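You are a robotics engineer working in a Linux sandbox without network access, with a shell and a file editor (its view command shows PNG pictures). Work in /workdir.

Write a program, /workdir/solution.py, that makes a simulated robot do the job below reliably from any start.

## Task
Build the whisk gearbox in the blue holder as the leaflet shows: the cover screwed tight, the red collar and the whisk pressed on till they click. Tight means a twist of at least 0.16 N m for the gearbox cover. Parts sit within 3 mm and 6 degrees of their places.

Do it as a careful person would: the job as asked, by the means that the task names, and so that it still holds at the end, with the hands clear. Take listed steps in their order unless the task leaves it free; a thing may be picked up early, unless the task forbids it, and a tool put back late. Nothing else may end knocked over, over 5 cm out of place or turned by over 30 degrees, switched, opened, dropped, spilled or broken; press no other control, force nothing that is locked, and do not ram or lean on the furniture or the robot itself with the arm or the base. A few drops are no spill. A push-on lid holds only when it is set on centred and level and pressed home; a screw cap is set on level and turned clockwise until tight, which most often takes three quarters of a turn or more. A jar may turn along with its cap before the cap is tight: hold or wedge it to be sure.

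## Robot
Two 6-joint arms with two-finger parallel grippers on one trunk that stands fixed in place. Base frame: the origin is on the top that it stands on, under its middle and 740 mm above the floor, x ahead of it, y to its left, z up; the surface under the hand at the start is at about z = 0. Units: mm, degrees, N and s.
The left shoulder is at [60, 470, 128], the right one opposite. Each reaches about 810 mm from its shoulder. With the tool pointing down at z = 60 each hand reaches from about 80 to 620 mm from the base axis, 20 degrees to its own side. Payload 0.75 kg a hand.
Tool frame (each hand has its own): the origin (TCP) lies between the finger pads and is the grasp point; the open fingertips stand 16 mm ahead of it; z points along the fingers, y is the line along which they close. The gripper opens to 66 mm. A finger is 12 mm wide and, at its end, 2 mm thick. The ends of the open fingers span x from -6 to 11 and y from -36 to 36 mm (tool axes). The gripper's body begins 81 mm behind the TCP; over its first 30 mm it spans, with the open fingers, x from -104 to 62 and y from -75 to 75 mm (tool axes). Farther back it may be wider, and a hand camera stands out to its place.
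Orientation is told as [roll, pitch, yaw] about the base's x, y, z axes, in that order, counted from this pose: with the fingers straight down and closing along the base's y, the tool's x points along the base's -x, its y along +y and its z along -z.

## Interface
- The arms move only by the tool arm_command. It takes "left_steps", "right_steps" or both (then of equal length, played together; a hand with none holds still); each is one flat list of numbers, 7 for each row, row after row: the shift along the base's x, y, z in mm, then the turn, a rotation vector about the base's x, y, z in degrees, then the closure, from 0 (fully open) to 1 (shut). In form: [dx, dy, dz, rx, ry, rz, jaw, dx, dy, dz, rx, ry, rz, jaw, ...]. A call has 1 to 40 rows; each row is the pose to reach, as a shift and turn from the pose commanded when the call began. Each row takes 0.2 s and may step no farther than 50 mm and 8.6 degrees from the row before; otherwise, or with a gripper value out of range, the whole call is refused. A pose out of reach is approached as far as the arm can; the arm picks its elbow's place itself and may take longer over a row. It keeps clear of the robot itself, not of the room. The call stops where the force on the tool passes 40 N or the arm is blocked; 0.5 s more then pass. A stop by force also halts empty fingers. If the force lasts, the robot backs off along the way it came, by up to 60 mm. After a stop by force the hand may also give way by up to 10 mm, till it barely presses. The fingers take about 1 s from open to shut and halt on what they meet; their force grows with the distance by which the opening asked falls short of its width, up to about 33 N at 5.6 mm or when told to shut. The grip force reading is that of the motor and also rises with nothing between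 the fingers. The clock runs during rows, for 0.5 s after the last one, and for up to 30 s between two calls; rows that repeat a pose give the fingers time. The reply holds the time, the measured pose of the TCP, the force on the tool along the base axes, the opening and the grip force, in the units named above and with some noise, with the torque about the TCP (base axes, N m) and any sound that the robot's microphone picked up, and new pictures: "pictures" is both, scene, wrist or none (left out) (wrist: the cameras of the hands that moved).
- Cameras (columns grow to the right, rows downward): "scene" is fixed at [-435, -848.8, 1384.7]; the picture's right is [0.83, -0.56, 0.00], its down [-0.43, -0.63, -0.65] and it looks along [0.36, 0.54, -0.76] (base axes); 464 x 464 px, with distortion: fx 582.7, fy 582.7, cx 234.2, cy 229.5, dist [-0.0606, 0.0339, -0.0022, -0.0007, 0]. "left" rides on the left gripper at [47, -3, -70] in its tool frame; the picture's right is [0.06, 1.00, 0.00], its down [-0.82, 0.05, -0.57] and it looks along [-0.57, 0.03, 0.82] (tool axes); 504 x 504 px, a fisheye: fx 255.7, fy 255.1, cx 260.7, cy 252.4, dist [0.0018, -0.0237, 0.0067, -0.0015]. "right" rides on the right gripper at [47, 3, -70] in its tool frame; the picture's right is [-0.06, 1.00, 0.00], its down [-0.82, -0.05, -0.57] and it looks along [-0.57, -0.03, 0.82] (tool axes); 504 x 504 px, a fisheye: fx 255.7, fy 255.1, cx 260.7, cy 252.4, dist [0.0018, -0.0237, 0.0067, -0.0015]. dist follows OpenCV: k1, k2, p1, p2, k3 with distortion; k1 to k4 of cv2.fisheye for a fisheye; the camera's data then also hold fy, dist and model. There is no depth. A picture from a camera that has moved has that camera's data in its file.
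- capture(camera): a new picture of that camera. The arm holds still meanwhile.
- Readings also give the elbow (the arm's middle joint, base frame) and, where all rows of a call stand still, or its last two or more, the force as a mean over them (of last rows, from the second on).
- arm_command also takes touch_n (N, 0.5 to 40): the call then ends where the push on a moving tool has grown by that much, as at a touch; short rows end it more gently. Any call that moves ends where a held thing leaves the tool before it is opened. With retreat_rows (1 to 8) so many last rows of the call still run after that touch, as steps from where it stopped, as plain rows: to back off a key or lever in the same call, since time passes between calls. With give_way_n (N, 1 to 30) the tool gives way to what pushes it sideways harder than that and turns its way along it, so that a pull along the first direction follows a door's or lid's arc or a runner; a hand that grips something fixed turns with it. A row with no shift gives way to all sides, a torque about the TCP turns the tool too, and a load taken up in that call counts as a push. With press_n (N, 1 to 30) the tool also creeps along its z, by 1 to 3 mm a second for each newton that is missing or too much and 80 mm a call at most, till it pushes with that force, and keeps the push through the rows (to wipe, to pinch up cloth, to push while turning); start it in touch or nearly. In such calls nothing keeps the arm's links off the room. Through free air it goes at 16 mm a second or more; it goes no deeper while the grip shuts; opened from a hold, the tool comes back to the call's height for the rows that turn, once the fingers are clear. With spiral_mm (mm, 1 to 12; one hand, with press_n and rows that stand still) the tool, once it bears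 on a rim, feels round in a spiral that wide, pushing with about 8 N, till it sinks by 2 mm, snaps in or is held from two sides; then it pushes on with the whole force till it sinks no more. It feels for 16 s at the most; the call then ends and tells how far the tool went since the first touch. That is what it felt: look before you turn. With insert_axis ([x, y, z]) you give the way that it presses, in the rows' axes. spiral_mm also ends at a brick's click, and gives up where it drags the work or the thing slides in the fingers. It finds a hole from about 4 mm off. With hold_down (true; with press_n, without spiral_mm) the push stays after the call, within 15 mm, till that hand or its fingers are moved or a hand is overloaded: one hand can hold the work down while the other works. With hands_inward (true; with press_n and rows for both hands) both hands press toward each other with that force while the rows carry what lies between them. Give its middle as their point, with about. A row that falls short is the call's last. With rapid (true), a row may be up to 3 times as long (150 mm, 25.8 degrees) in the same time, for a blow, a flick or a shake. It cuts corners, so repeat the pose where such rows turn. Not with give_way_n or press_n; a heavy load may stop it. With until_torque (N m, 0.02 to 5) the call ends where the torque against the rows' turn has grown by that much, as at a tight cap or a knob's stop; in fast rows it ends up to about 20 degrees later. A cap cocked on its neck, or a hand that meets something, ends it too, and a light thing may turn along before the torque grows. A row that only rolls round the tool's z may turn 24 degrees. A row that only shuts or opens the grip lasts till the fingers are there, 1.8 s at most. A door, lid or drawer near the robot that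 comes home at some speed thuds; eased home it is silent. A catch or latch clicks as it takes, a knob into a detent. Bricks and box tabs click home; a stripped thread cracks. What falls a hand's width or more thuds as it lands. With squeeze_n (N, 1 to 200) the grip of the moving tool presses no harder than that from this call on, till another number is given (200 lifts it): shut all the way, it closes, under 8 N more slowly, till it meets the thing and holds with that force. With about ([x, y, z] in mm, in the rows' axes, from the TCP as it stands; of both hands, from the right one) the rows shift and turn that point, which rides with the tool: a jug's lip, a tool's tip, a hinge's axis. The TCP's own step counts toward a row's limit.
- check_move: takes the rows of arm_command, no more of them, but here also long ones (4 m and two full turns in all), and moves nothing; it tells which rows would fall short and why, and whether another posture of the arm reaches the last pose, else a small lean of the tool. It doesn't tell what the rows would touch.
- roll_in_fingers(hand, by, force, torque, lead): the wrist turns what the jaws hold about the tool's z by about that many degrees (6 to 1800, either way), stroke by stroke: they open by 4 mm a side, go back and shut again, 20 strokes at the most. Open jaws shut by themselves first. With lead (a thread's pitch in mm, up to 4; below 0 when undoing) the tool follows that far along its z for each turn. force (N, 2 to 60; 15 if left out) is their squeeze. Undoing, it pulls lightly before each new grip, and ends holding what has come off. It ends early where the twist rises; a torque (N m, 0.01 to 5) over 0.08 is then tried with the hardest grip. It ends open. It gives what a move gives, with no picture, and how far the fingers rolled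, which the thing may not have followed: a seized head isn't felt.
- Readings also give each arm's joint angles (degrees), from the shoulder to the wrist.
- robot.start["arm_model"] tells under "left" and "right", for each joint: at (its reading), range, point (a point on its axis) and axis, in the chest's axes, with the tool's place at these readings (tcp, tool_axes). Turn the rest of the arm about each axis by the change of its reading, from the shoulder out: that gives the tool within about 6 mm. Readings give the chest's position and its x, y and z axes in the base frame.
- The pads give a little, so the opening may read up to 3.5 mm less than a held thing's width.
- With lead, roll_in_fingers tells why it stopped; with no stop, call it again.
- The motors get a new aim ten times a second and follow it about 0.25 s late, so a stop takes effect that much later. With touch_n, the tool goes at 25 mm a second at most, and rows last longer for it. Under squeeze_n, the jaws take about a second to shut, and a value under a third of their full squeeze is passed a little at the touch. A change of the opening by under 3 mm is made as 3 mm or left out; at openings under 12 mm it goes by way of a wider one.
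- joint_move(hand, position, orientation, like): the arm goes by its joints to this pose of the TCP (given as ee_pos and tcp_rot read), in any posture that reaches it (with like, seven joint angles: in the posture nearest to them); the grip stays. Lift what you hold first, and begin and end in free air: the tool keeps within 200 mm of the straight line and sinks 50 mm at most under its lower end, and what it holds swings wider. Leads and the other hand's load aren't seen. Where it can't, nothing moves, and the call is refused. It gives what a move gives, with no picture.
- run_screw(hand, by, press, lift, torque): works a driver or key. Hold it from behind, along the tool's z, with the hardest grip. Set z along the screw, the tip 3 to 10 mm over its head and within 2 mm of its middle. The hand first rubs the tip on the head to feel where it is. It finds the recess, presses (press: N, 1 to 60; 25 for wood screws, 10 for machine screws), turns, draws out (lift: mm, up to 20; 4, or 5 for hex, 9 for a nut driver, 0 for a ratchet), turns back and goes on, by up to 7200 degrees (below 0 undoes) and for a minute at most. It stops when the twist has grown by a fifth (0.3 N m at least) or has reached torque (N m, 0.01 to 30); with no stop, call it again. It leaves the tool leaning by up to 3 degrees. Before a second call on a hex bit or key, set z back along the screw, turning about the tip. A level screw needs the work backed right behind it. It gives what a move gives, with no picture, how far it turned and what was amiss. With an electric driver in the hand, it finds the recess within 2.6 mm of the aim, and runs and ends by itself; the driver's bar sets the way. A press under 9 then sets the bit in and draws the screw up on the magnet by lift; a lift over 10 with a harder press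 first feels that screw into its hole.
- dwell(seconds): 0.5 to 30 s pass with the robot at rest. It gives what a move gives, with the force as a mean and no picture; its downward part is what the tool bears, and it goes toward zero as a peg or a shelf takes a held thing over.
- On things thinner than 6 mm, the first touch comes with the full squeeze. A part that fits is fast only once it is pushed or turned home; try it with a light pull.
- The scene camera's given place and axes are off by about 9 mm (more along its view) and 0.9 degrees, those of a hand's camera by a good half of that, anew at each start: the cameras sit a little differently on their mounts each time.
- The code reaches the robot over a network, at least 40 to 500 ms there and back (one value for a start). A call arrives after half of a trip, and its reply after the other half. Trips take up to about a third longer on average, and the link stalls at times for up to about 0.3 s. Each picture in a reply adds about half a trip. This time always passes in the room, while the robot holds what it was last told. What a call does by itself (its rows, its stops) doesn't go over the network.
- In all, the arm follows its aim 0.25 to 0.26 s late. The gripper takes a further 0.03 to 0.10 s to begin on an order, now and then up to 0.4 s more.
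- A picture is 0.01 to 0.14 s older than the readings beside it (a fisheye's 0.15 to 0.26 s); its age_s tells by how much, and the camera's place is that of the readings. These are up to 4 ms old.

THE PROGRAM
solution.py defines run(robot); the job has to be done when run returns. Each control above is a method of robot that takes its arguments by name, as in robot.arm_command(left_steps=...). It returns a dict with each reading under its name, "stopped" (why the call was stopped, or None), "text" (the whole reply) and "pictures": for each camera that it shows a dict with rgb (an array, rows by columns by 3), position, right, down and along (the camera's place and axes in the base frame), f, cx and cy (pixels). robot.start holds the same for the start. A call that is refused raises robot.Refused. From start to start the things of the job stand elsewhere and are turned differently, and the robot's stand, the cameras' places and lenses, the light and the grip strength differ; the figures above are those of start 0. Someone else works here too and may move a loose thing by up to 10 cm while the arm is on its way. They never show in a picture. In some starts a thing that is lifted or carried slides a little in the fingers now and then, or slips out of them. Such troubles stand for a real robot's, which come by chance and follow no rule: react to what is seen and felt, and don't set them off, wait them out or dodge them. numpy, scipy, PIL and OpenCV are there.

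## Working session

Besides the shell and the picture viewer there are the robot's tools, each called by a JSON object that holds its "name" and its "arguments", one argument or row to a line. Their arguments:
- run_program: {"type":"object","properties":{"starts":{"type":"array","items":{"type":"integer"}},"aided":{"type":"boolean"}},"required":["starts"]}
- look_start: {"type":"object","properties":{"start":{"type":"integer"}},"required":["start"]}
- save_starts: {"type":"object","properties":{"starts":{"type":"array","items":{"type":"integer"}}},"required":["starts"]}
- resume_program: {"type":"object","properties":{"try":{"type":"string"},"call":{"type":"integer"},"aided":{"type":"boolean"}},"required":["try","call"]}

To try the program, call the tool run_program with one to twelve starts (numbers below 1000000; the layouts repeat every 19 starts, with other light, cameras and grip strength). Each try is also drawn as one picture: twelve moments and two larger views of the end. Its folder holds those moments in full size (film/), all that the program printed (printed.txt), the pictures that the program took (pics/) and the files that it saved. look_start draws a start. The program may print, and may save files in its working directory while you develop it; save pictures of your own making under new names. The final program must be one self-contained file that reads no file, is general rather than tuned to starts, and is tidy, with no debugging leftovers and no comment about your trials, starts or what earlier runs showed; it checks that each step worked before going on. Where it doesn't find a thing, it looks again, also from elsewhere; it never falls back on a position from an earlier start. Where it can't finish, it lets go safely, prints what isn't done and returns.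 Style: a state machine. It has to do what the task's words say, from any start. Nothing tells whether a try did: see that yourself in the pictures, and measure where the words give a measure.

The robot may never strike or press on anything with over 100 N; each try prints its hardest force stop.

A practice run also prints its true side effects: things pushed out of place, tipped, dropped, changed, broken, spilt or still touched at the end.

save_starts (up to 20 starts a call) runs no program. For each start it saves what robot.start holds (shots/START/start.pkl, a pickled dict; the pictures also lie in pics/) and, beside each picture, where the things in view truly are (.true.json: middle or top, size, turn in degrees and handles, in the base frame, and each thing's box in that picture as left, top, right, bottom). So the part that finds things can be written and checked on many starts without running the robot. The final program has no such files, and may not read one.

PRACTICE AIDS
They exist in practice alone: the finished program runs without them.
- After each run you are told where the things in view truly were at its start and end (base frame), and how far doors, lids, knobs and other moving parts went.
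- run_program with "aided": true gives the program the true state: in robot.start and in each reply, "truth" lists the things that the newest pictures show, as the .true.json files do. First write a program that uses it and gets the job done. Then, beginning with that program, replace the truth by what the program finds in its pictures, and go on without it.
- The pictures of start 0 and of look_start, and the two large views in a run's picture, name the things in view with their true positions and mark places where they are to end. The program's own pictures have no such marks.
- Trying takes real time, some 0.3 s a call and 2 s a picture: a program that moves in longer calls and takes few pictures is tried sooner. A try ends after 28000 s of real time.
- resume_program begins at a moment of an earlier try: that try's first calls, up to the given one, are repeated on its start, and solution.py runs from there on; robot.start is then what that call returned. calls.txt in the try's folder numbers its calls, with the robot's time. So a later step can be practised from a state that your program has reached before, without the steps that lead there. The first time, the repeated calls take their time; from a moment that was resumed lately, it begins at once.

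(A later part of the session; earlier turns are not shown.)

```bash
cd /workdir; cat src/45_map.py src/50_parts.py src/55_whisk.py
```

```text
# ---------------------------------------------------------------- the bench from above

def ramp(values, low, high):
    return np.clip((values - low) / (high - low), 0, 1)


def grain(rgb):
    """The products of an image's slopes down and across, scaled to reach 1 on any clear edge."""
    down, across = (cv2.Sobel(np.log(rgb + 30), cv2.CV_32F, k, 1 - k) for k in (0, 1))
    products = np.stack([dot(down, down), dot(down, across), dot(across, across)], -1)
    return products / (products[..., :1] + products[..., 2:] + 0.3)


def grain_weights(tangents):
    """Weights for grain that reward an edge along these tangents, given down and across, and punish one athwart."""
    down, across = np.moveaxis(unit(tangents), -1, 0)
    return np.stack([across ** 2 - down ** 2 / 2, -3 * down * across, down ** 2 - across ** 2 / 2], -1)


class Map:
    """Views laid onto a level plane; each cell comes from the view that shows it best."""

    def __init__(self, views, height, cell):
        self.cell, self.grain = cell, None
        self.points = np.stack(np.meshgrid(np.arange(-120, 600, cell), np.arange(-560, 560, cell), [height],
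                                           indexing='ij'), -1)[:, :, 0]
        self.rgb, self.sharpness = np.zeros(self.points.shape, np.float32), np.zeros(self.points.shape[:2])
        for view in views:
            pixels = view.project(self.points)
            sharpness = view.is_clear(pixels) * (view.pose.p[2] - height) / length(self.points - view.pose.p) ** 2
            better = sharpness > np.maximum(self.sharpness, 1 / 1400)
            self.rgb[better], self.sharpness[better] = view.colours(pixels)[better], sharpness[better]
        self.seen = (self.sharpness > 0).astype(np.float32)
        shade, bare = tint(self.rgb), ramp(greenness(self.rgb), 0.15, 0.6)
        blue = ramp(shade[..., 2] - shade[..., 0], 0.25, 0.45) * (1 - bare)
        self.kinds = {'bare': bare, 'taken': 1 - bare, 'blue': blue, 'dark': ramp(self.rgb.max(-1), 135, 105),
                      'pale': ramp(self.rgb.min(-1), 80, 120) * (1 - bare - blue)}

    def offsets(self, half):
        """The offsets of the cells in a square about its middle."""
        steps = np.arange(-(half // self.cell), half // self.cell + 1) * self.cell
        return np.stack(np.meshgrid(steps, steps, [0.0], indexing='ij'), -1)[:, :, 0]

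    def mean(self, image, region, least=0.8):
        """The image's mean over the region about each cell; the unseen counts as 0 where less than least is seen."""
        kernel = (region / region.sum()).astype(np.float32)
        total, seen = (cv2.filter2D((layer * self.seen).astype(np.float32), -1, kernel, borderType=cv2.BORDER_CONSTANT)
                       for layer in (image, 1.0))
        return total / np.maximum(seen, least)

    def along(self, edges):
        """How much of these edges shows, either way round, about each cell."""
        if self.grain is None:
            self.grain = grain(self.rgb) * cv2.erode(self.seen, np.ones((5, 5)))[..., None]
        cells = np.round(edges.points[:, :2] / self.cell).astype(int)
        half = np.abs(cells).max()
        kernel = np.zeros((2 * half + 1, 2 * half + 1, 3), np.float32)
        np.add.at(kernel, tuple((cells + half).T), grain_weights(edges.tangents[:, :2]) / len(edges))
        return sum(cv2.filter2D(self.grain[..., k], -1, kernel[..., k], borderType=cv2.BORDER_CONSTANT) for k in range(3))

    def peaks(self, score, count, apart):
        """The cells with the highest scores, each at least so far from a higher one."""
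        score, cells = score.copy(), []
        for _ in range(count):
            cells.append(np.unravel_index(score.argmax(), score.shape))
            cv2.circle(score, tuple(map(int, cells[-1][::-1])), int(apart / self.cell), -1, -1)
        return [self.points[cell] for cell in cells]

    def match(self, looks, yaws, least=0.8):
        """Where something that looks like this stands, and how well it agrees."""
        offsets, scores = self.offsets(1.2 * max(length(box[1:3]) for box in looks)), []
        for yaw in yaws:
            local, painted = offsets @ turn(yaw * Z), np.full(offsets.shape[:2], -1)
            for index, (_, half_x, half_y, *shift) in enumerate(looks):
                painted[(np.abs(local[..., 0] - sum(shift)) < half_x) & (np.abs(local[..., 1]) < half_y)] = index
            shares = [self.mean(self.kinds[box[0]], painted == index, least) for index, box in enumerate(looks) if box[0]]
            scores.append(np.prod(np.maximum(shares, 0), 0) ** (1 / len(shares)))
        turned, row, column = np.unravel_index(np.argmax(scores), np.shape(scores))
        return Pose(self.points[row, column], turn(yaws[turned] * Z)).at_height(0), scores[turned][row, column]
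# ---------------------------------------------------------------- parts

def silhouette(eye, centre, radius, low, high, colour, count=12):
    """The two sides of an upright cylinder, as seen from the eye."""
    spread = np.arccos(min(1.0, radius / length((eye - centre)[:2]))) / RAD
    feet = {side: centre + radius * towards(heading(eye - centre) + side * spread) for side in (1, -1)}
    return Edges.join(*(Edges.line(*(foot + np.outer([low, high][::side], Z)), colour, count, 1) for side, foot in feet.items()))


class Shape:
    """A round part with its foot at z = 0.

    drums: radius and top of its stacked cylinders; face: inner and outer radius, height and shade of its main face;
    rings: circles that show all round; holes: the same, till something stands in them;
    rims: circles that show only where the wall below them is hidden; feet: the same, where the wall above them shows;
    rough: circles too ragged to measure by; walls: radius, bottom, top and colour of sides that show against the bench.
    """

    def __init__(self, drums, face, rings=(), holes=(), rims=(), feet=(), rough=(), walls=(), blur=0.6):
        self.drums, self.face, self.walls, self.blur = drums, face, walls, blur
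        self.rings, self.holes, self.rims, self.feet, self.rough = ([Edges.circle(*circle) for circle in group]
                                                                    for group in (rings, holes, rims, feet, rough))
        self.radius, self.height = max(radius for radius, _ in drums), drums[-1][1]

    def filled(self):
        """The shape as it shows in the build."""
        other = copy.copy(self)
        other.holes = []
        return other

    def groups(self, pose, eye, rough):
        """The edges that show from the eye, feature by feature."""
        eye = pose.inverse()(eye)
        groups = self.rings + self.holes + [rim[rim.wall_seen(eye) < 0.03] for rim in self.rims]
        groups += [foot[foot.wall_seen(eye) > 0.03] for foot in self.feet]
        groups += self.rough if rough or not groups else []
        for radius, low, high, colour in self.walls:
            groups += [silhouette(eye, np.zeros(3), radius, low, high, colour)] * bool(length(eye[:2]) > 2 * radius)
        for radius, top in self.drums:
            groups = [edges[(length(edges.points[:, :2]) < radius + 0.5)
                            | ~behind_cylinder(edges.points, eye, np.zeros(3), radius + 1, top)] for edges in groups]
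        return [edges.placed(pose) for edges in groups if len(edges)]

    def hull(self, pose):
        feet = [0.0] + [top for _, top in self.drums]
        return pose(np.vstack([Edges.circle(radius + 1, z, ANY, 16).points
                               for (radius, top), foot in zip(self.drums, feet) for z in (foot, top)]))

    def obstacles(self, pose):
        return [Obstacle(pose, pose.p[2] + top, radius=radius) for radius, top in self.drums]

    def likeness(self, rgb):
        """How like the main face these colours are, from 0 to 1."""
        red, green, blue = np.moveaxis(np.log(rgb + 8), -1, 0)
        shade = np.array(self.face[3])
        spread = 0.13 + 0.3 * length(shade[:2])
        return np.exp(-0.5 * (((red - green - shade[0]) ** 2 + (blue - green - shade[1]) ** 2) / spread ** 2
                              + ((green - shade[2]) / 0.45) ** 2))

    def candidates(self, views, heights, obstacles):
        """Poses in which the part may stand, going by its main face alone."""
        inner, outer, height, _ = self.face
        above = Map(views, height + 3, 1.5 if outer < 20 else 2.5)
        radius = length(above.offsets(outer))
        score = above.mean(self.likeness(above.rgb), (radius >= inner) & (radius <= outer - 0.6))
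        score *= above.along(Edges.circle(outer, 0, ANY))
        poses = [Pose([*place[:2], heights(place)]) for place in above.peaks(score, 24, outer)]
        return [pose for pose in poses if clearances(self.hull(pose + 4 * Z), obstacles).min() > -4.5][:8]

    def presence(self, view, pose):
        """How well the part's edges and colour show at this pose, from 0 to 1."""
        inner, outer, height, _ = self.face
        pixels = view.project(pose(Edges.circle((inner + outer) / 2, height, ANY, 24).points))
        likeness = np.sort(self.likeness(view.colours(pixels[None])[0]) * view.is_clear(pixels))[8:].mean()
        shares = [view.contrast(edges, np.zeros((1, 3)))[0] for edges in self.groups(pose, view.pose.p, True)]
        return float(np.sqrt(likeness) * np.prod(np.maximum(shares, 0.02)) ** (1 / len(shares)))

    def locate(self, view, pose, spans, frame=None):
        """Finds the part near the pose; gives its pose and the share of its edges that fit.

        spans: how far it may be shifted along the frame's axes and, if there are six, turned about them.
        It is searched for along the first two, and then measured along all.
        """
        frame = frame or Pose(pose.p)
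        grids = np.meshgrid(*(0.5 * np.arange(-int(2 * span), int(2 * span) + 1) for span in spans[:2]))
        offsets = np.stack([grid.ravel() for grid in grids], 1) @ frame.R.T[:2]
        offset = offsets[sum(view.contrast(edges, offsets) for edges in self.groups(pose, view.pose.p, True)).argmax()]
        pose, frame, view = pose + offset, frame + offset, view.blurred(self.blur)
        local, stiffness, change = frame.inverse() @ pose, np.diag(np.minimum(spans, 3.0) ** -2), np.zeros(6)
        for reach in (4, 3, 2, 2):
            edges = view.visible(Edges.join(*self.groups(pose, view.pose.p, False)))
            if len(edges) < 10:
                return pose, 0.0
            distance, slope, found = view.match(edges, reach, 4)
            slope = np.c_[slope @ frame.R, np.cross(edges.points - frame.p, slope) @ frame.R * RAD][:, :len(spans)]
            weight = edge_weights(distance, found, reach)
            change[:len(spans)] += np.linalg.solve(stiffness + slope.T @ (slope * weight[:, None]),
                                                   slope.T @ (weight * distance) - stiffness @ change[:len(spans)])
            pose = frame @ Pose(change[:3], turn(change[3:])) @ local
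        return pose, float((found & (np.abs(distance) < 0.8)).mean())


def pin_heading(view, pose, span):
    """The heading of one of the deck's three pins, within span degrees of the pose's x."""
    eye, angles, scores = pose.inverse()(view.pose.p), np.arange(-span, span, 0.5), []
    for angle in angles:
        outline = []
        for pin in Holder.PINS @ turn(angle * Z).T:
            foot = Edges.circle(1.9, 16, -BRIGHT, 12, pin)
            outline += [foot[foot.wall_seen(eye) > 0], silhouette(eye, pin, 1.9, 15.5, 24, -BRIGHT)]
        scores.append(view.contrast(Edges.join(*outline).placed(pose), np.zeros((1, 3)))[0])
    return angles[np.convolve(scores, np.hanning(9), 'same').argmax()]


LEANS = {lean: (lean / (10 if lean > 0 else 13)) ** 2 for lean in (0, 12, -12, 24, -24, 38, -38)}


class Part:
    """What is known beforehand of one kind of part.

    width, grip: where the fingertips take it, as its width there and the height above its foot;
    meet, seat, release: the height of its foot where it first meets the build, where it is home and where it is let go;
    leans: the angles between its axis and the fingers at which it can be held, each with its cost;
    depth: how far the fingertips pass the grip.
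    """

    def __init__(self, name, shape, width, grip, meet, seat, release=None, leans=LEANS, depth=0):
        self.name, self.shape, self.width, self.grip, self.meet, self.seat = name, shape, width, grip, meet, seat
        self.release, self.leans, self.depth = release or seat, leans, depth

    def held(self, lean):
        """Its pose in the tool frame when it is held at this lean."""
        axes = tool_axes(0, -lean).T
        grip = max(self.grip, 2.5 + 5 * np.sin(abs(lean) * RAD))
        return Pose(FINGERTIP - self.depth * Z - grip * axes[:, 2], axes)


PINION = Part('brass pinion', Shape(
    [(2.5, 9), (6.3, 18)], (0, 5.7, 18, (0.2, -0.55, 5.1)),
    rings=[(5.7, 18, RED + BRIGHT)], blur=1.8), 12, 13, 36, 27, release=32)
WHITE_PLANET = Part('white planet gear', Shape(
    [(7.6, 9)], (2.8, 6.8, 9, (0, 0.03, 5.5)),
    holes=[(2.05, 9, -BRIGHT, 24)], rough=[(6.9, 9, BRIGHT + RED)]), 13, 2.5, 46, 36)
BELL = Part('yellow bell gear', Shape(
    [(22.5, 12), (6.3, 26)], (9, 22.5, 12, (0.1, -0.6, 5.35)),
    rims=[(22.5, 12, -BLUE, 72)]), 45, 5.5, 46, 36)
DECK = Part('pin deck', Shape(
    [(25.6, 16)], (9, 25.6, 16, (0, 0.04, 5.2)),
    holes=[(6.8, 16, -BRIGHT, 36)], rims=[(25.6, 16, ANY, 72)]), 51, 7, 52, 36)
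BLACK_PLANET = Part('black planet gear', Shape(
    [(7.6, 9)], (2.8, 6.8, 9, (-0.08, 0.15, 4.25)),
    rims=[(6.9, 9, -BRIGHT)], feet=[(6.9, 0, -BRIGHT)], blur=1.8), 13, 2.5, 62, 52)
SPINDLE = Part('spindle gear', Shape(
    [(22.5, 12), (4.9, 40)], (9, 22.5, 12, (0, 0.04, 5.45)),
    rings=[(3.0, 40, -BRIGHT, 24)], rims=[(22.5, 12, ANY, 72)], walls=[(4.9, 14, 38, -BRIGHT)]), 45, 4.5, 62, 53)
BUSH = Part('brass bush', Shape(
    [(7.7, 9)], (5.2, 7.7, 9, (0.08, -0.38, 5.15)),
    rings=[(7.7, 9, BRIGHT - BLUE)], holes=[(5.2, 9, BLUE - BRIGHT, 32)]), 15, 2.5, 93, 65)
BEARING = Part('spindle bearing', Shape(
    [(11.7, 8)], (5.5, 11.2, 8, (-0.02, 0.05, 4.7)),
    rings=[(10.2, 8, -BRIGHT), (7.2, 8, BRIGHT, 36)], holes=[(5.3, 8, -BRIGHT, 32)]), 23, 2.5, 93, 74)
COVER = Part('gearbox cover', Shape(
    [(28.5, 42), (23, 51), (15, 59), (10.5, 68)], (0, 28.5, 42, (0.02, 0.03, 4.1)),
    holes=[(5.2, 68, -3 * BRIGHT, 36)], rims=[(28.5, 42, -BRIGHT, 72)]), 57, 33, 52, 32)
COLLAR = Part('nose collar', Shape(
    [(14.6, 10.5)], (6.5, 14.6, 10.5, (0.95, 0.08, 4.5)),
    rings=[(5.8, 10.5, -RED, 36)], rims=[(14.6, 10.2, RED)], walls=[(14.6, 0, 8.5, RED)]), 29, 3, 94, 87)
class Whisk(Shape):
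    """The whisk; its z runs from the tip of the shank to the top of the balloon."""

    SIDES = ((2.4, 1, 11, 8), (5.0, 11, 16, 4), (6.85, 17, 48, 14))
    STEPS = ((1.9, 0, 5), (5.0, 11, 9), (6.4, 16, 11), (4.2, 55, 7))
    PROFILE = np.array([[0, 11, 11, 16, 16, 55, 55, 75, 95, 105, 114, 123, 131, 137, 139],
                        [2.4, 2.4, 5.0, 5.0, 6.85, 6.85, 4, 9.5, 17.5, 20.5, 21.5, 19.5, 14.5, 7, 1]])
    HANDLE_TOP, BALANCE, LENGTH = 55.0, 65.0, 139.0

    def __init__(self):
        super().__init__([(6.85, self.HANDLE_TOP), (21.5, self.LENGTH)], None)
        along = np.arange(60, 136, 4.0)
        wires = np.array([self.radii(along)[:, None] * towards(angle) + along[:, None] * Z for angle in range(0, 360, 36)])
        self.wires = Edges(wires.reshape(-1, 3), unit(np.gradient(wires, axis=1)).reshape(-1, 3), ANY)

    def radii(self, along):
        return np.interp(along, *self.PROFILE)

    def hull(self, pose):
        return pose(np.vstack([Edges.circle(radius + 1, z, ANY, 8).points for z, radius in self.PROFILE.T]))

    def obstacles(self, pose):
        along = np.arange(0, 132, 6.0)
        return [Obstacle(Pose(point), point[2] + radius, radius=radius + 1)
                for point, radius in zip(pose(np.outer(along, Z)), self.radii(along + 3))]

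    def lying(self, place, direction, heights):
        """The pose in which it rests with its balance point over the place; heights gives what lies below."""
        along = np.arange(0.5, self.LENGTH, 1.0)
        under = heights(place * (1 - Z) + np.outer(along - self.BALANCE, towards(direction))) + np.minimum(self.radii(along), 20.7)
        rises = np.arange(-14, 14.1, 0.25)
        balance = (under - np.outer(np.sin(rises * RAD), along - self.BALANCE)).max(1)
        axes = turn(direction * Z) @ turn((90 - rises[balance.argmin()]) * Y)
        return Pose([place[0], place[1], balance.min()], axes) + -self.BALANCE * axes[:, 2]

    def groups(self, pose, eye, rough):
        """The sides of the shank, the neck and the handle, and the steps at their ends."""
        eye = pose.inverse()(eye)
        groups = [silhouette(eye, np.zeros(3), radius, low, high, ANY, count) for radius, low, high, count in self.SIDES]
        for radius, z, count in self.STEPS:
            angles = heading(eye) + np.linspace(-55, 55, count)
            groups.append(Edges(radius * towards(angles) + z * Z, towards(angles + 90), ANY))
        return [edges.placed(pose) for edges in groups]

    def candidates(self, views, heights, obstacles):
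        """Poses in which it may lie, going by the run of its wires."""
        above, directions = Map(views, 20, 2.0), np.arange(0, 360, 8)
        for obstacle in obstacles:
            above.seen *= obstacle.distances(above.points * [1, 1, 0]) > 4
        wires = self.wires[self.wires.points[:, 0] > -1]
        scores = np.array([above.along(wires.placed(self.lying(np.zeros(3), direction, lambda points: 0)))
                           for direction in directions])
        poses = []
        for place in above.peaks(scores.max(0), 4, 25):
            direction = directions[scores[:, (above.points == place).all(-1)].argmax()]
            poses += [self.lying(place, direction, heights), self.lying(place + 80 * towards(direction), direction + 180, heights)]
        return poses

    def climb(self, views, pose, heights, step):
        """The lying pose near this one in which it shows best."""
        def rate(guess):
            return sum(self.presence(view, self.lying(guess, guess[2], heights)) for view in views)

        best = np.r_[pose(self.BALANCE * Z)[:2], heading(pose.R[:, 2])]
        score = rate(best)
        while step > 0.4:
            along, across = towards([best[2], best[2] + 90])
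            ways = np.array([2 * along, across, Z - 0.8 * across, Z + 0.5 * across])
            guesses = best + step * np.vstack([ways, -ways])
            scores = [rate(guess) for guess in guesses]
            if max(scores) > score + 1e-3:
                best, score = guesses[np.argmax(scores)], max(scores)
            else:
                step /= 2
        return self.lying(best, best[2], heights)

    def presence(self, view, pose):
        """How well the wires and the handle show at this pose, from 0 to 1."""
        if not hasattr(view, 'grain'):
            view.grain = view.showing(cv2.GaussianBlur(grain(view.smooth), (0, 0), 1.2))
        shares = []
        for edges in (self.wires.placed(pose), Edges.join(*self.groups(pose, view.pose.p, True)[:3])):
            pixels = view.project(edges.points)
            clear = view.is_clear(pixels)
            tangents = (view.project(edges.points + 0.05 * edges.tangents) - pixels)[:, ::-1]
            shares.append(dot(view.grain.colours(pixels[None])[0], grain_weights(tangents)) @ clear / max(clear.sum(), 0.6 * len(clear)))
        axis = view.project(pose(np.outer(np.arange(2, self.HANDLE_TOP, 3), Z)))
        return 0.6 * shares[0] + 0.4 * shares[1] - 0.3 * greenness(view.colours(axis[None])).mean()


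WHISK = Part('wire whisk', Whisk(), 13.5, 28, 93, 87, leans={54: 0.5, 62: 0.0, 70: 0.5, 78: 2.0}, depth=4.5)

# The leaflet's steps: each part, and the pin that it goes on if it does not go on the axis.
STEPS = [(PINION, None), (WHITE_PLANET, 0), (WHITE_PLANET, 1), (WHITE_PLANET, 2), (BELL, None), (DECK, None),
         (BLACK_PLANET, 0), (BLACK_PLANET, 1), (BLACK_PLANET, 2), (SPINDLE, None), (BUSH, None), (BEARING, None),
         (COVER, None), (COLLAR, None), (WHISK, None)]
CARRIERS = {BLACK_PLANET: DECK, BUSH: SPINDLE, BEARING: SPINDLE, COLLAR: COVER, WHISK: COLLAR}
HOMES = {COVER: 26, COLLAR: 86, WHISK: 81}
PRESS_OPENINGS = {COLLAR: 17, WHISK: 12}
PARTS = list(dict.fromkeys(part for part, _ in STEPS))
```

```bash
cd /workdir; cat src/60_bench.py; for f in build.sh trace.py y1.py hook.py replay.py sm.py show.py tr.py t_hold.py load.py ed.py; do echo "#### $f"; cat dev/$f; done
```

```text
class Thing:
    """A part and where it is."""

    def __init__(self, part, pose):
        self.part, self.pose = part, pose


class Built:
    """A part in the holder; local is its pose in the holder's frame, and fast tells that it needs no more work."""

    def __init__(self, part, holder, local):
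        self.part, self.holder, self.local = part, holder, local
        self.fast = part not in HOMES

    @property
    def pose(self):
        return self.holder.pose @ self.local


def is_upright(pose):
    return pose.R[2, 2] > 0.9


class Bench:
    """What is known of the things on the bench."""

    def __init__(self):
        self.belief = Belief()
        self.holder = Holder(self.belief)
        self.block = Box(self.belief, 'whisk block', (22, 70), 18, 18, RED + BRIGHT,
                         [('bare', 44, 92), (None, 30, 80), ('pale', 17, 63)])
        self.boxes = [self.block] + [
            Box(self.belief, name, (110, 116), 17, 4, colour, [('bare', 140, 146), (None, 120, 126), (kind, 104, 110)])
            for name, kind, colour in (('blue tray', 'blue', BLUE), ('white tray', 'pale', RED + BRIGHT))]
        self.robot = [Obstacle(Pose([-10, 0, 0]), 600, radius=55)]
        self.robot += [Obstacle(Pose([60, side * 470, 0]), top, radius=radius) for side in (1, -1)
                       for radius, top in ((105, 30), (85, 190))]
        self.leaflet = []
        self.loose, self.built, self.refuted = [], [], []
        self.surveyed = self.clicked = False

    def learn(self, view, afresh, load):
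        """Calibrates the view's arm by the fixtures that show in it; afresh, they are sought all over it."""
        fixtures, sighted = [self.holder] + self.boxes, {}
        if afresh:
            above = Map([view], 18, 3.0)
            for fixture in fixtures:
                pose, score = above.match(fixture.looks, np.arange(-44, 45, 4))
                if score > 0.84:
                    sighted[fixture] = pose
        hints = {fixture: view.project(pose(fixture.rim.points)) for fixture, pose in sighted.items()}
        for box in self.boxes:
            self.belief.loosen(box.slot, [0.2, 0.2, 0.05])
        near = [fixture for fixture, pose in sighted.items() if length(pose.p - fixture.pose.p) < 70]
        view.eye.learn(view, [fixture for fixture in fixtures if fixture.known], {key: hints[key] for key in near}, load)
        for fixture, pose in sighted.items():
            if fixture not in view.matched and (fixture in self.boxes or not fixture.known):
                before, known, matched = self.belief.saved(), fixture.known, view.matched
                fixture.put(pose)
                view.eye.learn(view, [fixture], {fixture: hints[fixture]}, load)
                if view.matched.get(fixture, (0, 0))[1] < 25:
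                    self.belief.restore(before)
                    fixture.known = known
                view.matched.update(matched)

    def heights(self, points):
        """The height of what lies under these points, loose things left out."""
        heights = np.zeros(np.shape(points)[:-1])
        for fixture in self.boxes + [self.holder]:
            if fixture is self.holder:
                heights[(np.abs(fixture.pose.inverse()(points)[..., :2]) < fixture.PLATE).all(-1)] = fixture.PLATE_TOP
            heights[fixture.covers(points)] = fixture.top
            heights[fixture.covers(points, -6)] = fixture.floor
        return heights

    def obstacles(self, *but):
        """Everything known to stand on the bench, but for these things and fixtures."""
        obstacles = self.robot + self.leaflet
        for fixture in [self.holder] + self.boxes:
            obstacles += fixture.obstacles() if fixture.known and fixture not in but else []
        for thing in self.loose + self.built:
            obstacles += thing.part.shape.obstacles(thing.pose) if thing not in but else []
            if thing.part is DECK and thing in self.built:
                obstacles += [Obstacle(Pose(pin), BLACK_PLANET.meet, radius=2) for pin in thing.pose(Holder.PINS)]
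        return obstacles

    def find_leaflet(self, views):
        """The leaflet is what leans back behind a long straight foot."""
        above = Map(views, 0, 3.0)
        above.seen *= above.points[..., 0] > self.holder.pose.p[0] + 60
        pose, score = above.match([('bare', 8, 205, -14), ('taken', 25, 205, 28)], np.arange(-30, 31, 2), 0.3)
        self.leaflet = [Obstacle(pose + 100 * pose.R[:, 0], 270, (105, 225), lean=0.6)] if score > 0.6 else []

    def sightings(self, part, views):
        """Poses in which a part of this kind shows in the views, each with how well it shows."""
        shape, found = part.shape, []
        poses = shape.candidates(views, self.heights, self.obstacles(self.block) if part is WHISK else self.obstacles())
        if part is WHISK and self.block.known:
            poses += [Pose(self.block.pose([0, y, 7])) for y in (-42.5, 42.5)]
        for pose in poses:
            hull = shape.hull(pose)
            showing = [view for view in views if view.is_clear(view.project(hull)).mean() > 0.7]
            blur = {view: length(pose.p - view.pose.p) ** 2 / view.pose.p[2] for view in showing}
            showing = [view for view in sorted(showing, key=blur.get)[:3] if blur[view] < 1.7 * min(blur.values())]
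            if part is not WHISK:
                fits = [shape.locate(view, pose, (5, 5, 0.1))[0] for view in showing]
            else:
                fits = [pose if is_upright(pose) else shape.climb(showing[:2], pose, self.heights, 4)] * len(showing)
            scores = sorted(shape.presence(view, fit) for view, fit in zip(showing, fits))[-2:]
            if scores and not any(old.part is part and length(old.pose.p - fits[0].p) < 8 for old in self.refuted):
                like_screw = part is WHITE_PLANET and length(self.holder.pose(Holder.SCREWS) - fits[0].p).min() < 7
                found.append((np.mean(scores) * (0.4 if like_screw else 1), Thing(part, fits[0])))
        return found

    def find(self, wanted, views):
        """Seeks those of the wanted parts in the views whose places are not known."""
        missing = list(wanted)
        for thing in self.loose:
            missing.remove(thing.part)
        for kinds in ([part for part in PARTS if part is not WHISK], [WHISK]):
            found = [pair for part in kinds if part in missing for pair in self.sightings(part, views)]
            for score, thing in sorted(found, key=lambda pair: -pair[0]):
                apart = thing.part is WHISK or all(
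                    length((thing.pose.p - other.pose.p)[:2]) > thing.part.shape.radius + other.part.shape.radius - 4
                    for other in self.loose if other.part is not WHISK)
                if score > 0.3 and thing.part in missing and apart:
                    missing.remove(thing.part)
                    self.loose.append(thing)

    def survey(self, wanted, views):
        """Seeks the leaflet and all wanted parts anew, with the views placed as is now believed."""
        for view in views:
            view.eye.place(view)
        self.loose = []
        self.find_leaflet(views)
        self.find(wanted, views)

    def forget_absent(self, view):
        """Forgets the loose things that would show well in the view but do not."""
        for thing in list(self.loose):
            shape = thing.part.shape
            if view.is_clear(view.project(shape.hull(thing.pose))).all() and length(thing.pose.p - view.pose.p) < 330:
                pose = thing.pose if thing.part is WHISK else shape.locate(view, thing.pose, (5, 5, 0.1))[0]
                if shape.presence(view, pose) < 0.12:
                    self.loose.remove(thing)

    def free_spots(self, thing):
        """The poses in which a thing that was taken up can be set down, each with its cost."""
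        if thing.part is not WHISK:
            return [(0.0, spun(thing.pose, spin)) for spin in range(0, 360, 15)]
        shape, obstacles, spots = WHISK.shape, self.obstacles(), []
        for place in ([x, y, 0] for x in range(180, 440, 35) for y in range(-280, 281, 35)):
            for direction in range(0, 360, 30):
                room = clearances(place + np.outer(np.arange(-70, 80, 10), towards(direction)) + Z, obstacles).min()
                if room > 25:
                    spots.append((length(place - thing.pose.p) / 100 + (60 / room) ** 2, place, direction))
        return [(cost, shape.lying(np.array(place), direction, self.heights)) for cost, place, direction in sorted(spots)[:200]]

    def measure_built(self, thing, view, span):
        """Measures where a built part sits, and tells how well it shows there."""
        later = self.built[self.built.index(thing) + 1:]
        shape, view = thing.part.shape.filled(), view.without(*(other.part.shape.hull(other.pose) for other in later))
        pose = shape.locate(view, thing.pose, (span, span, 1 if thing.part is COLLAR else 0.1))[0]
        if thing.part is DECK:
            pose = spun(pose, pin_heading(view, pose, 4 * span))
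        thing.local = self.holder.pose.inverse() @ pose
        return shape.presence(view, pose)

    def add_built(self, part, pose):
        self.built.append(Built(part, self.holder, self.holder.pose.inverse() @ pose))
        aside = length(self.built[-1].local.p[:2])
        self.holder.built += [(aside + radius, part.seat + top) for radius, top in getattr(part.shape, 'drums', [])]
#### build.sh
#!/bin/bash
# build.sh [extra dev files...] : src/*.py + hooks + extras -> solution.py
cd /workdir; python - "$@" <<'PY'
import sys,glob
parts=[open(f).read().strip('\n') for f in sorted(glob.glob('src/*.py'))]
if len(sys.argv)>1: parts+=[open('dev/'+f+'.py').read().strip('\n') for f in ['hook']+sys.argv[1:]]
open('solution.py','w').write('\n\n\n'.join(parts)+'\n')
PY
python -m py_compile solution.py && wc -l solution.py
#### trace.py
import time, types
def _key(o): return '%.2f_%.1f_%.1f' % (o['clock'], o['left_ee_pos'][0], o['right_ee_pos'][0])
class _P(pickle.Pickler):
    def persistent_id(s, o):
        if isinstance(o, Logged): return ('robot',)
        if isinstance(o, Part): return ('part', PARTS.index(o))
        if isinstance(o, type) and globals().get(o.__name__) is o: return ('class', o.__name__)
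        if isinstance(o, types.MethodType) and isinstance(o.__self__, Build): return ('method', o.__name__)
class _U(pickle.Unpickler):
    def persistent_load(s, k):
        return s.robot if k[0] == 'robot' else PARTS[k[1]] if k[0] == 'part' else globals()[k[1]] if k[0] == 'class' else k[1]
def load_state(path, robot):
    u = _U(open(path, 'rb')); u.robot = robot; return u.load()
def said(a): return ' | '.join(l for l in a.reply['text'].split('\n') if not l.startswith(('left_', 'right_', 'chest', 'right joints allow', 'left joints', 'right joints', 'clock', 'truth')))[:300]
def truth_of(robot, name, near):
    c = [t for t in robot.truth if t['name'] == name]
    if not c: return None
    return min(c, key=lambda t: length(np.array(t['centre'][:2]) - near[:2]))
def tell(b, robot, name):
    a = b.arm; s = f'{robot.n:4d} t{robot.last["clock"]:6.1f} {name:10s}'
    if name == 'next_step': return
    if b.thing is None or name in ('screw', 'search', 'survey', 'finish'):
        return note(s, [(t.part.name[:7], t.pose.p.round().astype(int).tolist()) for t in b.bench.loose] if name in ('search', 'survey') else '')
    part = b.part
    s += f' {part.name[:12]:12s} {a.side[0]} op{a.opening:5.1f} F{a.reading("force")}'
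    if name in ('approach', 'grasp', 'put_down'):
        s += f' at{b.thing.pose.p} lean{np.degrees(np.arccos(-a.tool.R[2, 2])):.0f}'
        if name == 'grasp' and b.held is not None: s += f' held{b.held.p}'
    if name in ('carry', 'aim', 'land', 'lift_again'):
        s += f' miss{b.miss()} held{b.held.p} tilt{np.degrees(np.arccos(min(1, (a.tool @ b.held).R[2, 2]))):.1f}'
    if name == 'release' and b.bench.built: s += f' local{b.bench.built[-1].local.p}'
    s += ' ' + ' '.join(f'{k}{getattr(b, k):.2f}' for k in ('fit', 'presence') if hasattr(b, k))
    for k in ('fit', 'presence'): b.__dict__.pop(k, None)
    t = truth_of(robot, part.name, a.tool.p) if robot.truth else None
    if t: s += f' TRUE{[int(c) for c in t["centre"]]} z{int(t["foot_top_z"][0])} tilt{t["tilt"]} yaw{int(t["yaw"])}'
    note(s, said(a) if name in ('land', 'press', 'screw') else '')
def run(robot):
    robot = Logged(robot); os.makedirs('/tmp/states', exist_ok=True)
    if robot.start['clock'] > 0:
        off = lambda f: np.abs((np.array(os.path.basename(f)[:-4].split('_'), float) - np.array(_key(robot.start).split('_'), float)) * [10, 1, 1]).sum()
        path = min(glob.glob('/tmp/states/*.pkl'), key=off); assert off(path) < 1.5, 'no state saved here'
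        name, b = load_state(path, robot); state = getattr(b, {'press_whisk': 'release'}.get(name, name))
    else:
        b = Build(robot); state = b.survey
    b = globals().get('on_start', lambda b: b)(b)
    while state:
        name = state.__name__
        for path in (f'/tmp/states/{_key(robot.last)}.pkl', f'state_{robot.n}.pkl'):
            if robot.n and not os.path.exists(path):
                with open(path, 'wb') as f: _P(f).dump((name, b))
        t0 = time.process_time()
        try:
            state = state(); tell(b, robot, name)
        except (Trouble, robot.Refused) as trouble:
            note(robot.n, 'TROUBLE in', name, trouble)
            try: state = b.recover(trouble)
            except Exception: note(traceback.format_exc()); return
        except Exception: note(traceback.format_exc()); return
        if time.process_time() - t0 > 8: note('     cpu', round(time.process_time() - t0))
        if globals().get('stop_at', lambda b, s: False)(b, state): return note('stopped as planned', robot.n)
_follow = Arm.follow
def _traced_follow(self, poses, **k):
    _follow(self, poses, **k); self.last_error = poses[-1].gap(self.tool)
    with open('moves.txt', 'a') as f: print(self.robot.n, self.side[0], len(poses), 'goal', poses[-1].p, 'err', self.last_error, 'F', self.reading('force'), 'op', self.opening, file=f)
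Arm.follow = _traced_follow
#### y1.py
def T(b, name): 
    t = truth_of(b.robot, name, b.bench.holder.pose.p)
    return t and (t['centre'], t['foot_top_z'], t['yaw'], t['tilt'])
def report(b):
    a = b.arm
    note('   ', b.robot.n, 'tip', b.bench.holder.pose.inverse()(a.tool(FINGERTIP)), 'lean %.1f' % np.degrees(np.arccos(-a.tool.R[2, 2])), 'turned', round(getattr(b, 'turned', 0)), 'op', a.opening, 'F', a.reading('force'), 'M', a.reading('wrist_torque').tolist(), said(a)[:60],
         T(b, b.bench.built[-1].part.name))
Build.report = report
def on_start(b):
    return b
#### hook.py

# ================= development hooks
import sys, os, pickle, glob, json, traceback
np.set_printoptions(precision=1, suppress=True, linewidth=200)
OUT = open('out.txt', 'w', buffering=1)
def note(*a): print(*a, file=OUT)
class Logged:
    def __init__(s, robot):
        s.r = robot; s.start = robot.start; s.Refused = robot.Refused; s.n = 0; s.f = open('log.pkl', 'wb'); s.truth = {}; s.last = robot.start
        s.dump(('start', {}, robot.start))
    def dump(s, x): pickle.dump(x, s.f); s.f.flush()
    def __getattr__(s, name):
        fn = getattr(s.r, name)
        def call(**k):
            try: o = fn(**k)
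            except s.Refused as e:
                s.n += 1; s.dump((name, k, {'refused': str(e)})); note('REFUSED', name, e); raise
            s.n += 1; s.dump((name, k, o))
            if 'clock' in o and 'left_ee_pos' in o: s.last = o
            if o.get('truth'): s.truth = o['truth']
            return o
        return call
def start_number(): return int(os.path.basename(os.getcwd()).split('start')[1].split('_')[0])
def layout_truth():
    T = {}
    for f in sorted(glob.glob(f'/workdir/shots/{start_number() % 19}/pics/*.true.json')):
        for t in json.load(open(f))['things']:
            if all(length(np.array(t['centre']) - u['centre']) > 5 for u in T.get(t['name'], [])): T.setdefault(t['name'], []).append(t)
    return T
#### replay.py
from load import *
import load, io, contextlib
G=load.__dict__
class Done(BaseException): pass
class Fake:
    class Refused(Exception): pass
    def __init__(s,L,i=0,stop=None): s.L=L; s.start=L[0][2]; s.n=i; s.stop=stop or len(L)-1; s.truth={}; s.last=L[i][2]
    def __getattr__(s,name):
        if name.startswith('__'): raise AttributeError(name)
        def call(**k):
            s.n+=1
            if s.n>s.stop: raise Done()
            n,_,o=s.L[s.n]
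            if n!=name: print('diverged at',s.n,n,name); raise Done()
            if 'refused' in o: raise s.Refused(o['refused'])
            if o.get('truth'): s.truth=o['truth']
            if 'left_ee_pos' in o: s.last=o
            return o
        return call
os.makedirs('/tmp/rp',exist_ok=True); _c=os.getcwd(); os.chdir('/tmp/rp')
for _f in ('hook','trace'): exec(compile(open(f'/workdir/dev/{_f}.py').read(),_f,'exec'),G)
os.chdir(_c); G['note']=print; np.set_printoptions(precision=1)
VIEWS={}
_look=Arm.look
def _spy(self,*a,**k):
    v=_look(self,*a,**k); VIEWS[self.robot.n]=v; return v
Arm.look=_spy
def restore(run,n,stop=None):
    "the Build at call n of the run, on a fake robot; and its next state"
    R=Fake(readlog(run),n,stop); name,b=G['load_state'](f'/workdir/runs/{run}/state_{n}.pkl',R); return b,getattr(b,name)
def play(run,n,stop=None,states=99,quiet=False):
    b,state=restore(run,n,stop)
    try:
        for _ in range(states):
            name=state.__name__; state=state()
            if not quiet: G['tell'](b,b.robot,name)
            if not state: break
    except Done: pass
    except Trouble as t: print('trouble',t)
    return b
def zoom(v,p,half=60,sc=4,pts=(),flip=True):
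    im=draw(v,pts,sc=sc,r=14); c=np.clip(v.project(np.asarray(p,float)).astype(int),half,504-half)
    im=im[(c[1]-half)*sc:(c[1]+half)*sc,(c[0]-half)*sc:(c[0]+half)*sc]; return np.ascontiguousarray(im[::-1,::-1] if flip else im)
#### sm.py
"compact story of each try of a run: per part the states, as letters"
import sys,glob,re
for d in sorted(glob.glob(f'/workdir/runs/{sys.argv[1]}*'),key=lambda d:int(d.split('start')[1].split('_')[0])):
    out=[];cur=None;cpu=0
    for l in open(d+'/out.txt'):
        w=l.split()
        if not w: continue
        if w[0]=='cpu': cpu+=int(w[1]); continue
        if 'TROUBLE' in l: out.append(f'[{w[0]} {w[3]}: {" ".join(w[4:])[:34]}]'); continue
        if 'Error' in l: out.append('!!'+l.strip()[:80]); continue
        m=re.match(r'\s*(\d+) t\s*([\d.]+) (\w+)\s*(\S+ \S+)?',l)
        if not m: continue
        n,t,s,p=m.groups()
        if s=='approach' and p!=cur: cur=p; out.append(f' {p.split()[0][:2]}{p.split()[1][:2]}@{n}:')
        if s=='release': cur=None
        out.append({'approach':'','grasp':'g','carry':'','aim':'','land':'L','lift_again':'^','release':'.','search':'S','put_down':'P','back_off':'b','screw':'s','reach_cover':'R','reach_top':'T','press':'p','survey':'','finish':'F'}.get(s,s))
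    print(d.split('/')[-1],''.join(out)[:int(sys.argv[2]) if len(sys.argv)>2 else 700],'cpu',cpu)
#### show.py
"show.py RUN n1 n2 ... : the wrist pictures of these calls side by side (upside down), with truth of a named thing"
import sys; sys.path.insert(0,'/workdir/dev')
from load import *
from PIL import Image
L=readlog(sys.argv[1]); ims=[]
for n in map(int,sys.argv[2:]):
    for h,p in (L[n][2].get('pictures') or {}).items():
        im=np.ascontiguousarray(p['rgb'][20:440,60:460]); cv2.putText(im,f'{n} {h}',(5,15),0,.5,(255,255,0)); ims.append(im)
while len(ims)>4 and len(ims)%4: ims.append(ims[0]*0)
Image.fromarray(np.vstack([np.hstack(ims[i:i+4]) for i in range(0,len(ims),4)])).save('/workdir/v/a.png')
#### tr.py
"tr.py RUN first last name... : truth of named things per call, when it changes"
import sys; sys.path.insert(0,'/workdir/dev')
from load import *
L=readlog(sys.argv[1]); last={}
for n in range(int(sys.argv[2]),min(len(L),int(sys.argv[3])+1)):
    o=L[n][2]; s=''
    for name in sys.argv[4:]:
        c=[t for t in o.get('truth') or [] if name in t['name'] and 'tray' not in t['name'] and 'block' not in t['name']]
        d=' '.join(f"{[int(x) for x in t['centre']]}z{int(t['foot_top_z'][0])} t{t['tilt']} y{int(t['yaw'])}" for t in c)
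        if c and d!=last.get(name): s+=f' {name}:{d}'; last[name]=d
    if s: print(n,s)
#### t_hold.py
import sys; sys.path.insert(0,'/workdir/dev')
from replay import *
import glob,re
def states(run):
    L=readlog(run); R=Fake(L)
    for n in sorted(int(re.findall(r'state_(\d+)',f)[0]) for f in glob.glob(f'/workdir/runs/{run}/state_*.pkl')):
        name,b=G['load_state'](f'/workdir/runs/{run}/state_{n}.pkl',R); yield n,name,b,L
if __name__=='__main__':
  for run in sys.argv[2:]:
    for n,name,b,L in states(run):
        if len(b.bench.built)>=len(STEPS) or sys.argv[1] not in b.part.name or name not in('carry','aim','lift_again','release'): continue
        a=b.arm; pic=(L[n][2].get('pictures') or {}).get(a.side)
        if pic is None: continue
        v=a.eye.view(pic,a.joints,a.opening)
        if name=='carry': ref=b.held
        b.held=ref; b.measure_hold(v,0.3); print(run,n,name,np.round(b.held.p-ref.p*[1,0,1],2).tolist(),round(b.fit,2))
#### load.py
import glob,sys,pickle,os,json
sys.path.insert(0,'/workdir/dev')
for _f in sorted(glob.glob('/workdir/src/*.py')): exec(compile(open(_f).read(),_f,'exec'),globals())
from sheet import sheet
np.set_printoptions(precision=2,suppress=True,linewidth=200)
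def u8(a): return np.clip(a,0,255).astype(np.uint8)
def draw(v,P,col=(255,255,0),sc=1,im=None,r=12):
    im=cv2.resize(u8(v.rgb),None,fx=sc,fy=sc,interpolation=cv2.INTER_CUBIC) if im is None else im
    if len(P):
        for u in v.project(np.asarray(P,float)): cv2.circle(im,tuple(int(k) for k in np.round(((u+.5)*sc-.5)*16)),r,col,-1,cv2.LINE_AA,4)
    return im
def rect(v,c,u,w,half,res,step=5,gamma=1):
    "rectified picture of the plane through c with axes u (right), w (up)"
    g=np.arange(-half,half,res); B,A=np.meshgrid(-g,g,indexing='ij')
    uv=v.project(np.array(c,float)+A[...,None]*u+B[...,None]*w).astype(np.float32)
    im=cv2.remap(u8(v.rgb),uv[...,0],uv[...,1],cv2.INTER_CUBIC); im=(255*(im/255.)**gamma).astype(np.uint8)
    if step:
        for x in np.arange(-(half//step)*step,half-res,step):
            k=int(round((x+half)/res)); col=(0,255,255) if x else (255,0,0); im[k,::6]=col; im[::6,k]=col
    return im
def readlog(run):
    f=open(f'/workdir/runs/{run}/log.pkl','rb'); L=[]
    while True:
        try: L.append(pickle.load(f))
        except EOFError: return L
def told(s,h): return Pose(s[h+'_ee_pos'],tool_axes(*s[h+'_tcp_rot'][::-1]))
def joints_of(C,s,h): 
    q=np.array(s[h+'_joint angles'])[Chain.JOINTS]; e=C.solve(told(s,h),q); return q if e is None else e
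def torques(C,s,h,q):
    p,P,A=C.links(q); return np.cross(A,(p.p-P)/1000)@np.array(s[h+'_force'])+A@np.array(s[h+'_wrist_torque'])
#### ed.py
def sub(p,*pairs):
    p='/workdir/'+p; s=open(p).read()
    for a,b in pairs:
        assert s.count(a)==1,(p,s.count(a),a); s=s.replace(a,b)
    open(p,'w').write(s)
```

```bash
cd /workdir; python dev/sm.py 031 900; sed -n '/^ *\(9[0-9]\|1[0-4][0-9]\) /p' runs/031_start17/out.txt | cut -c1-230 | head -60
```

```text
031_start1  brpi@22:gL. whpl@41:gL. whpl@56:gL^L. whpl@74:gL. yebe@91:gL. pide@107:gL. blpl@126:gL. blpl@145:gL. blpl@159:gL. spge@176:gL. brbu@192:gL^L^L^L^L[219 lift_again: the brass bush does not go on]bPgL^L^L^L. spbe@257:gL. geco@272:gL.Rsssssss noco@330:gL.Tp wiwh@357:g^^^^[379 aim: a place is out of reach]b[383 put_down: steps must be a list of 7 to 280 e]b[387 put_down: steps must be a list of 7 to 280 e]bPSSS[407 approach: an arm finds no way home]bSSSS[444 grasp: stopped in row 5 (right hand): the]bSgL.T[488 press: the wire whisk does not click]b[492 reach_top: no arm can get there]b[496 reach_top: no arm can get there]b[500 reach_top: no arm can get there]b[504 reach_top: no arm can get there]b[508 reach_top: no arm can get there]b[512 reach_top: no arm can get there]b[516 reach_top: no arm can get there]b[520 reach_top: no arm can get there]F cpu 89
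031_start2  brpi@22:gL. whpl@41:gL. whpl@59:SgL. whpl@76:gL. yebe@97:gL. pide@112:gL. blpl@133:gL. blpl@148:gL. blpl@163:gL. spge@179:gL. brbu@195:g^L. spbe@211:gL. geco@232:gL.Rsssssss noco@287:gL.Tp wiwh@310:[318 grasp: the fingers shut to 0 mm on the wi]bSgL^L^L.T[372 press: the wire whisk does not click]bT[387 press: the wire whisk does not click]bT[404 press: the wire whisk does not click]bT[419 press: the wire whisk does not click]bT[434 press: the wire whisk does not click]bT[449 press: the wire whisk does not click]bT[465 press: the wire whisk does not click]bT[480 press: the wire whisk does not click]bT[495 press: the wire whisk does not click]F cpu 47
031_start3  brpi@22:gL^L. whpl@43:gL. whpl@57:gL. whpl@72:gL. yebe@87:gL. pide@101:gL. blpl@117:gL. blpl@131:gL. blpl@145:gL. spge@162:gL. brbu@181:gL. spbe@194:gL. geco@214:gL.Rsssssss noco@269:gL.Tp wiwh@290:gL^L^L.T[327 press: the wire whisk does not click]bT[342 press: the wire whisk does not click]bT[359 press: the wire whisk does not click]bT[374 press: the wire whisk does not click]bT[389 press: the wire whisk does not click]bT[404 press: the wire whisk does not click]bT[421 press: the wire whisk does not click]bT[438 press: the wire whisk does not click]bT[455 press: the wire whisk does not click]F cpu 45
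031_start4  brpi@22:gL. whpl@47:g^L. whpl@76:gL. whpl@90:gL. yebe@105:SgL. pide@123:gL^L^L^L^L[153 lift_again: the pin deck does not go on]bPgL. blpl@178:gL^L^L. blpl@205:gL. blpl@222:gL. spge@243:gL. brbu@259:gL^L. spbe@280:gL. geco@298:gL.Rssssssssss noco@371:gL.Tp[391 approach: no hand can take the wire whisk]b wiwh@395:S[397 approach: no hand can take the wire whisk]bS[403 approach: no hand can take the wire whisk]bS[411 approach: no hand can take the wire whisk]bS[417 approach: no hand can take the wire whisk]bS[425 approach: no hand can take the wire whisk]bS[431 approach: no hand can take the wire whisk]bS[437 approach: no hand can take the wire whisk]bS[443 approach: no hand can take the wire whisk]F cpu 45
031_start11  brpi@23:S[30 grasp: the fingers shut to 0 mm on the br]bS[41 grasp: the fingers shut to 0 mm on the br]bS[52 grasp: the fingers shut to 0 mm on the br]bS[63 grasp: the fingers shut to 0 mm on the br]bS[74 grasp: the fingers shut to 0 mm on the br]bS[85 grasp: the fingers shut to 0 mm on the br]bS[97 grasp: the fingers shut to 0 mm on the br]bS[108 grasp: the fingers shut to 0 mm on the br]bS[119 grasp: the fingers shut to 0 mm on the br]F cpu 45
031_start17  brpi@24:gL. whpl@40:gL. whpl@54:gL. whpl@69:gL. yebe@83:gL. pide@101:g^L^L. blpl@127:gL^L^L^L^L[155 lift_again: the black planet gear does not go ]bPgL^L^L^L^L[191 lift_again: the black planet gear does not go ]bPgL^L^L^L^L[226 lift_again: the black planet gear does not go ]bPgL^L^L^L^L[263 lift_again: the black planet gear does not go ]bPgL^L^L^L^L[302 lift_again: the black planet gear does not go ]bPgL^L^L^L^L[341 lift_again: the black planet gear does not go ]bPgL^L^L^L^L[379 lift_again: the black planet gear does not go ]bPgL^L^L^L^L[420 lift_again: the black planet gear does not go ]bPgL^L^L^L^L[456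 lift_again: the black planet gear does not go ]F cpu 43
  90 t 235.5 carry      yellow bell  l op 43.8 F[ 2.  -2.1  4. ] miss[-0.6  0.2 18.7] held[ 1.9 -0.  22.1] tilt0.4  TRUE[149, 111, 78] z65 tilt0 yaw-150 
  92 t 239.1 aim        yellow bell  l op 43.8 F[ 0.4 -1.2  2.9] miss[-0.4 -0.3  4.9] held[ 2.1  0.1 21.6] tilt0.4 fit1.00 TRUE[149, 110, 64] z51 tilt0 yaw-150 
  94 t 243.5 land       yellow bell  l op 43.8 F[ 2.3 -5.7 12.7] miss[-0.3 -0.5 -9.6] held[ 2.1  0.1 21.6] tilt0.4  TRUE[149, 110, 49] z36 tilt0 yaw-150 
  97 t 248.9 release    yellow bell  l op 53.9 F[-1.3  4.  -3.6] local[-0.2 -0.4 36.2] presence0.97 TRUE[149, 110, 49] z36 tilt0 yaw-150 
 101 t 261.1 approach   pin deck     r op 66.1 F[0.8 0.3 3.7] at[ 151.6 -152.1    4.2] lean38 presence0.81 TRUE[156, -149, 17] z4 tilt0 yaw-90 
 104 t 267.0 grasp      pin deck     r op 50.8 F[-2.1 -2.1  0.8] at[ 151.3 -152.8    4.3] lean38 held[ 7.8 -0.1 21.6] fit0.75 presence0.80 TRUE[157, -149, 17] z4 tilt0 yaw-90 
 106 t 272.3 carry      pin deck     r op 50.8 F[0.9 1.  2.9] miss[ 0.4 -0.7 13.5] held[ 7.8 -0.1 21.6] tilt0.5  TRUE[152, 108, 77] z64 tilt1 yaw-88 
 109 t 276.9 aim        pin deck     r op 50.8 F[ 0.4 -0.4 -5.6] miss[ 0.7 -0.2 11.5] held[ 9.  -0.  19.7] tilt0.3 fit0.68 TRUE[150, 111, 75] z62 tilt0 yaw-89 
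 110 t 278.4 lift_again pin deck     r op 50.8 F[-0.3  1.1 -5.5] miss[-0.8  0.3 15.8] held[ 9.  -0.  19.7] tilt0.3  TRUE[148, 112, 80] z66 tilt1 yaw-89 
 111 t 280.4 aim        pin deck     r op 50.8 F[2.1 2.3 2.8] miss[0.1 0.5 3.7] held[ 9.2 -0.  19.3] tilt0.2 fit0.67 TRUE[150, 112, 68] z54 tilt0 yaw-89 
 112 t 283.1 land       pin deck     r op 50.8 F[-2.7 -4.3  9.5] miss[-0.2  3.2 -3.2] held[ 9.2 -0.  19.3] tilt0.9  TRUE[149, 114, 61] z47 tilt2 yaw-89 
 113 t 285.4 lift_again pin deck     r op 50.8 F[ 0.8  1.  -6. ] miss[-1.4  0.1 15.5] held[ 9.2 -0.  19.3] tilt0.3  TRUE[147, 111, 80] z65 tilt3 yaw-89 
 118 t 292.6 aim        pin deck     r op 50.8 F[0.7 0.8 2.8] miss[-0.8  0.3  1.6] held[ 8.8 -0.  20.8] tilt0.2 fit0.41 TRUE[149, 112, 66] z52 tilt3 yaw-90 
 120 t 297.0 land       pin deck     r op 50.8 F[-1.1 -2.7  8.5] miss[ -0.    1.6 -14.2] held[ 8.8 -0.  20.8] tilt0.4  TRUE[149, 113, 51] z36 tilt4 yaw-90 
 123 t 302.3 release    pin deck     r op 60.5 F[ 2.3 11.1 -3.5] local[ 0.1  2.  36.1] presence0.92 TRUE[150, 111, 49] z36 tilt0 yaw-89 
 127 t 312.4 approach   black planet l op 30.8 F[ 1.6 -1.4  4.1] at[272.5 278.5   4. ] lean12 presence0.84 TRUE[273, 283, 9] z4 tilt0 yaw-90 
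 131 t 319.3 grasp      black planet l op 11.5 F[ 0.4 -0.1  1.1] at[272.5 278.5   4.1] lean12 held[ 2.9  0.  18.9] fit1.00 presence0.74 TRUE[273, 282, 9] z4 tilt0 yaw-90 
 133 t 324.1 carry      black planet l op 11.5 F[ 1.3 -1.4  2.8] miss[ 1.7  0.5 16. ] held[ 2.9  0.  18.9] tilt0.3  TRUE[164, 115, 84] z79 tilt0 yaw-66 
 136 t 328.8 aim        black planet l op 11.5 F[ 0.8 -1.8  3.1] miss[0.2 0.3 2.2] held[ 2.9 -0.  18.7] tilt0.2 fit0.86 TRUE[162, 114, 69] z64 tilt0 yaw-61 
 137 t 331.3 land       black planet l op 11.5 F[ 1.2  1.6 18.5] miss[ 0.4 -2.4 -1.5] held[ 2.9 -0.  18.7] tilt1.0  TRUE[163, 112, 67] z62 tilt2 yaw-60 
 138 t 333.4 lift_again black planet l op 11.5 F[-0.8  1.1 -5.9] miss[-1.8  2.  13.1] held[ 2.9 -0.  18.7] tilt0.2  TRUE[161, 116, 81] z76 tilt1 yaw-60 
 140 t 336.7 aim        black planet l op 11.5 F[ 0.6 -0.1  3.9] miss[-0.2  0.4  3.3] held[ 2.4  0.1 18.3] tilt0.2 fit0.75 TRUE[161, 113, 71] z67 tilt1 yaw-55 
 141 t 339.1 land       black planet l op 11.5 F[ 1.1  0.1 12.2] miss[ 1.4 -2.9 -4.7] held[ 2.4  0.1 18.3] tilt0.8  TRUE[163, 110, 64] z59 tilt2 yaw-55 
 142 t 341.5 lift_again black planet l op 11.5 F[ 0.4  0.3 -5.2] miss[-0.7  0.9 12.1] held[ 2.4  0.1 18.3] tilt0.3  TRUE[161, 114, 81] z76 tilt1 yaw-55 
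 145 t 345.8 aim        black planet l op 11.5 F[ 1.8 -6.8 -0.8] miss[-0.5  0.1  3.8] held[ 2.2  0.  18. ] tilt0.3 fit0.80 TRUE[161, 113, 72] z67 tilt1 yaw-60 
 146 t 348.3 land       black planet l op 11.5 F[-0.5  1.8 18.6] miss[ 0.2 -1.8 -1.6] held[ 2.2  0.  18. ] tilt1.0  TRUE[161, 111, 67] z62 tilt2 yaw-59 
 147 t 350.4 lift_again black planet l op 11.5 F[-0.8  1.4 -5.2] miss[-1.   1.7 13.8] held[ 2.2  0.  18. ] tilt0.1  TRUE[160, 115, 82] z78 tilt1 yaw-60 
 149 t 353.8 aim        black planet l op 11.5 F[ 0.8 -2.5  3.8] miss[ 0.4 -0.5  3.2] held[ 2.3  0.1 18.1] tilt0.2 fit0.90 TRUE[160, 112, 71] z67 tilt1 yaw-54 
```

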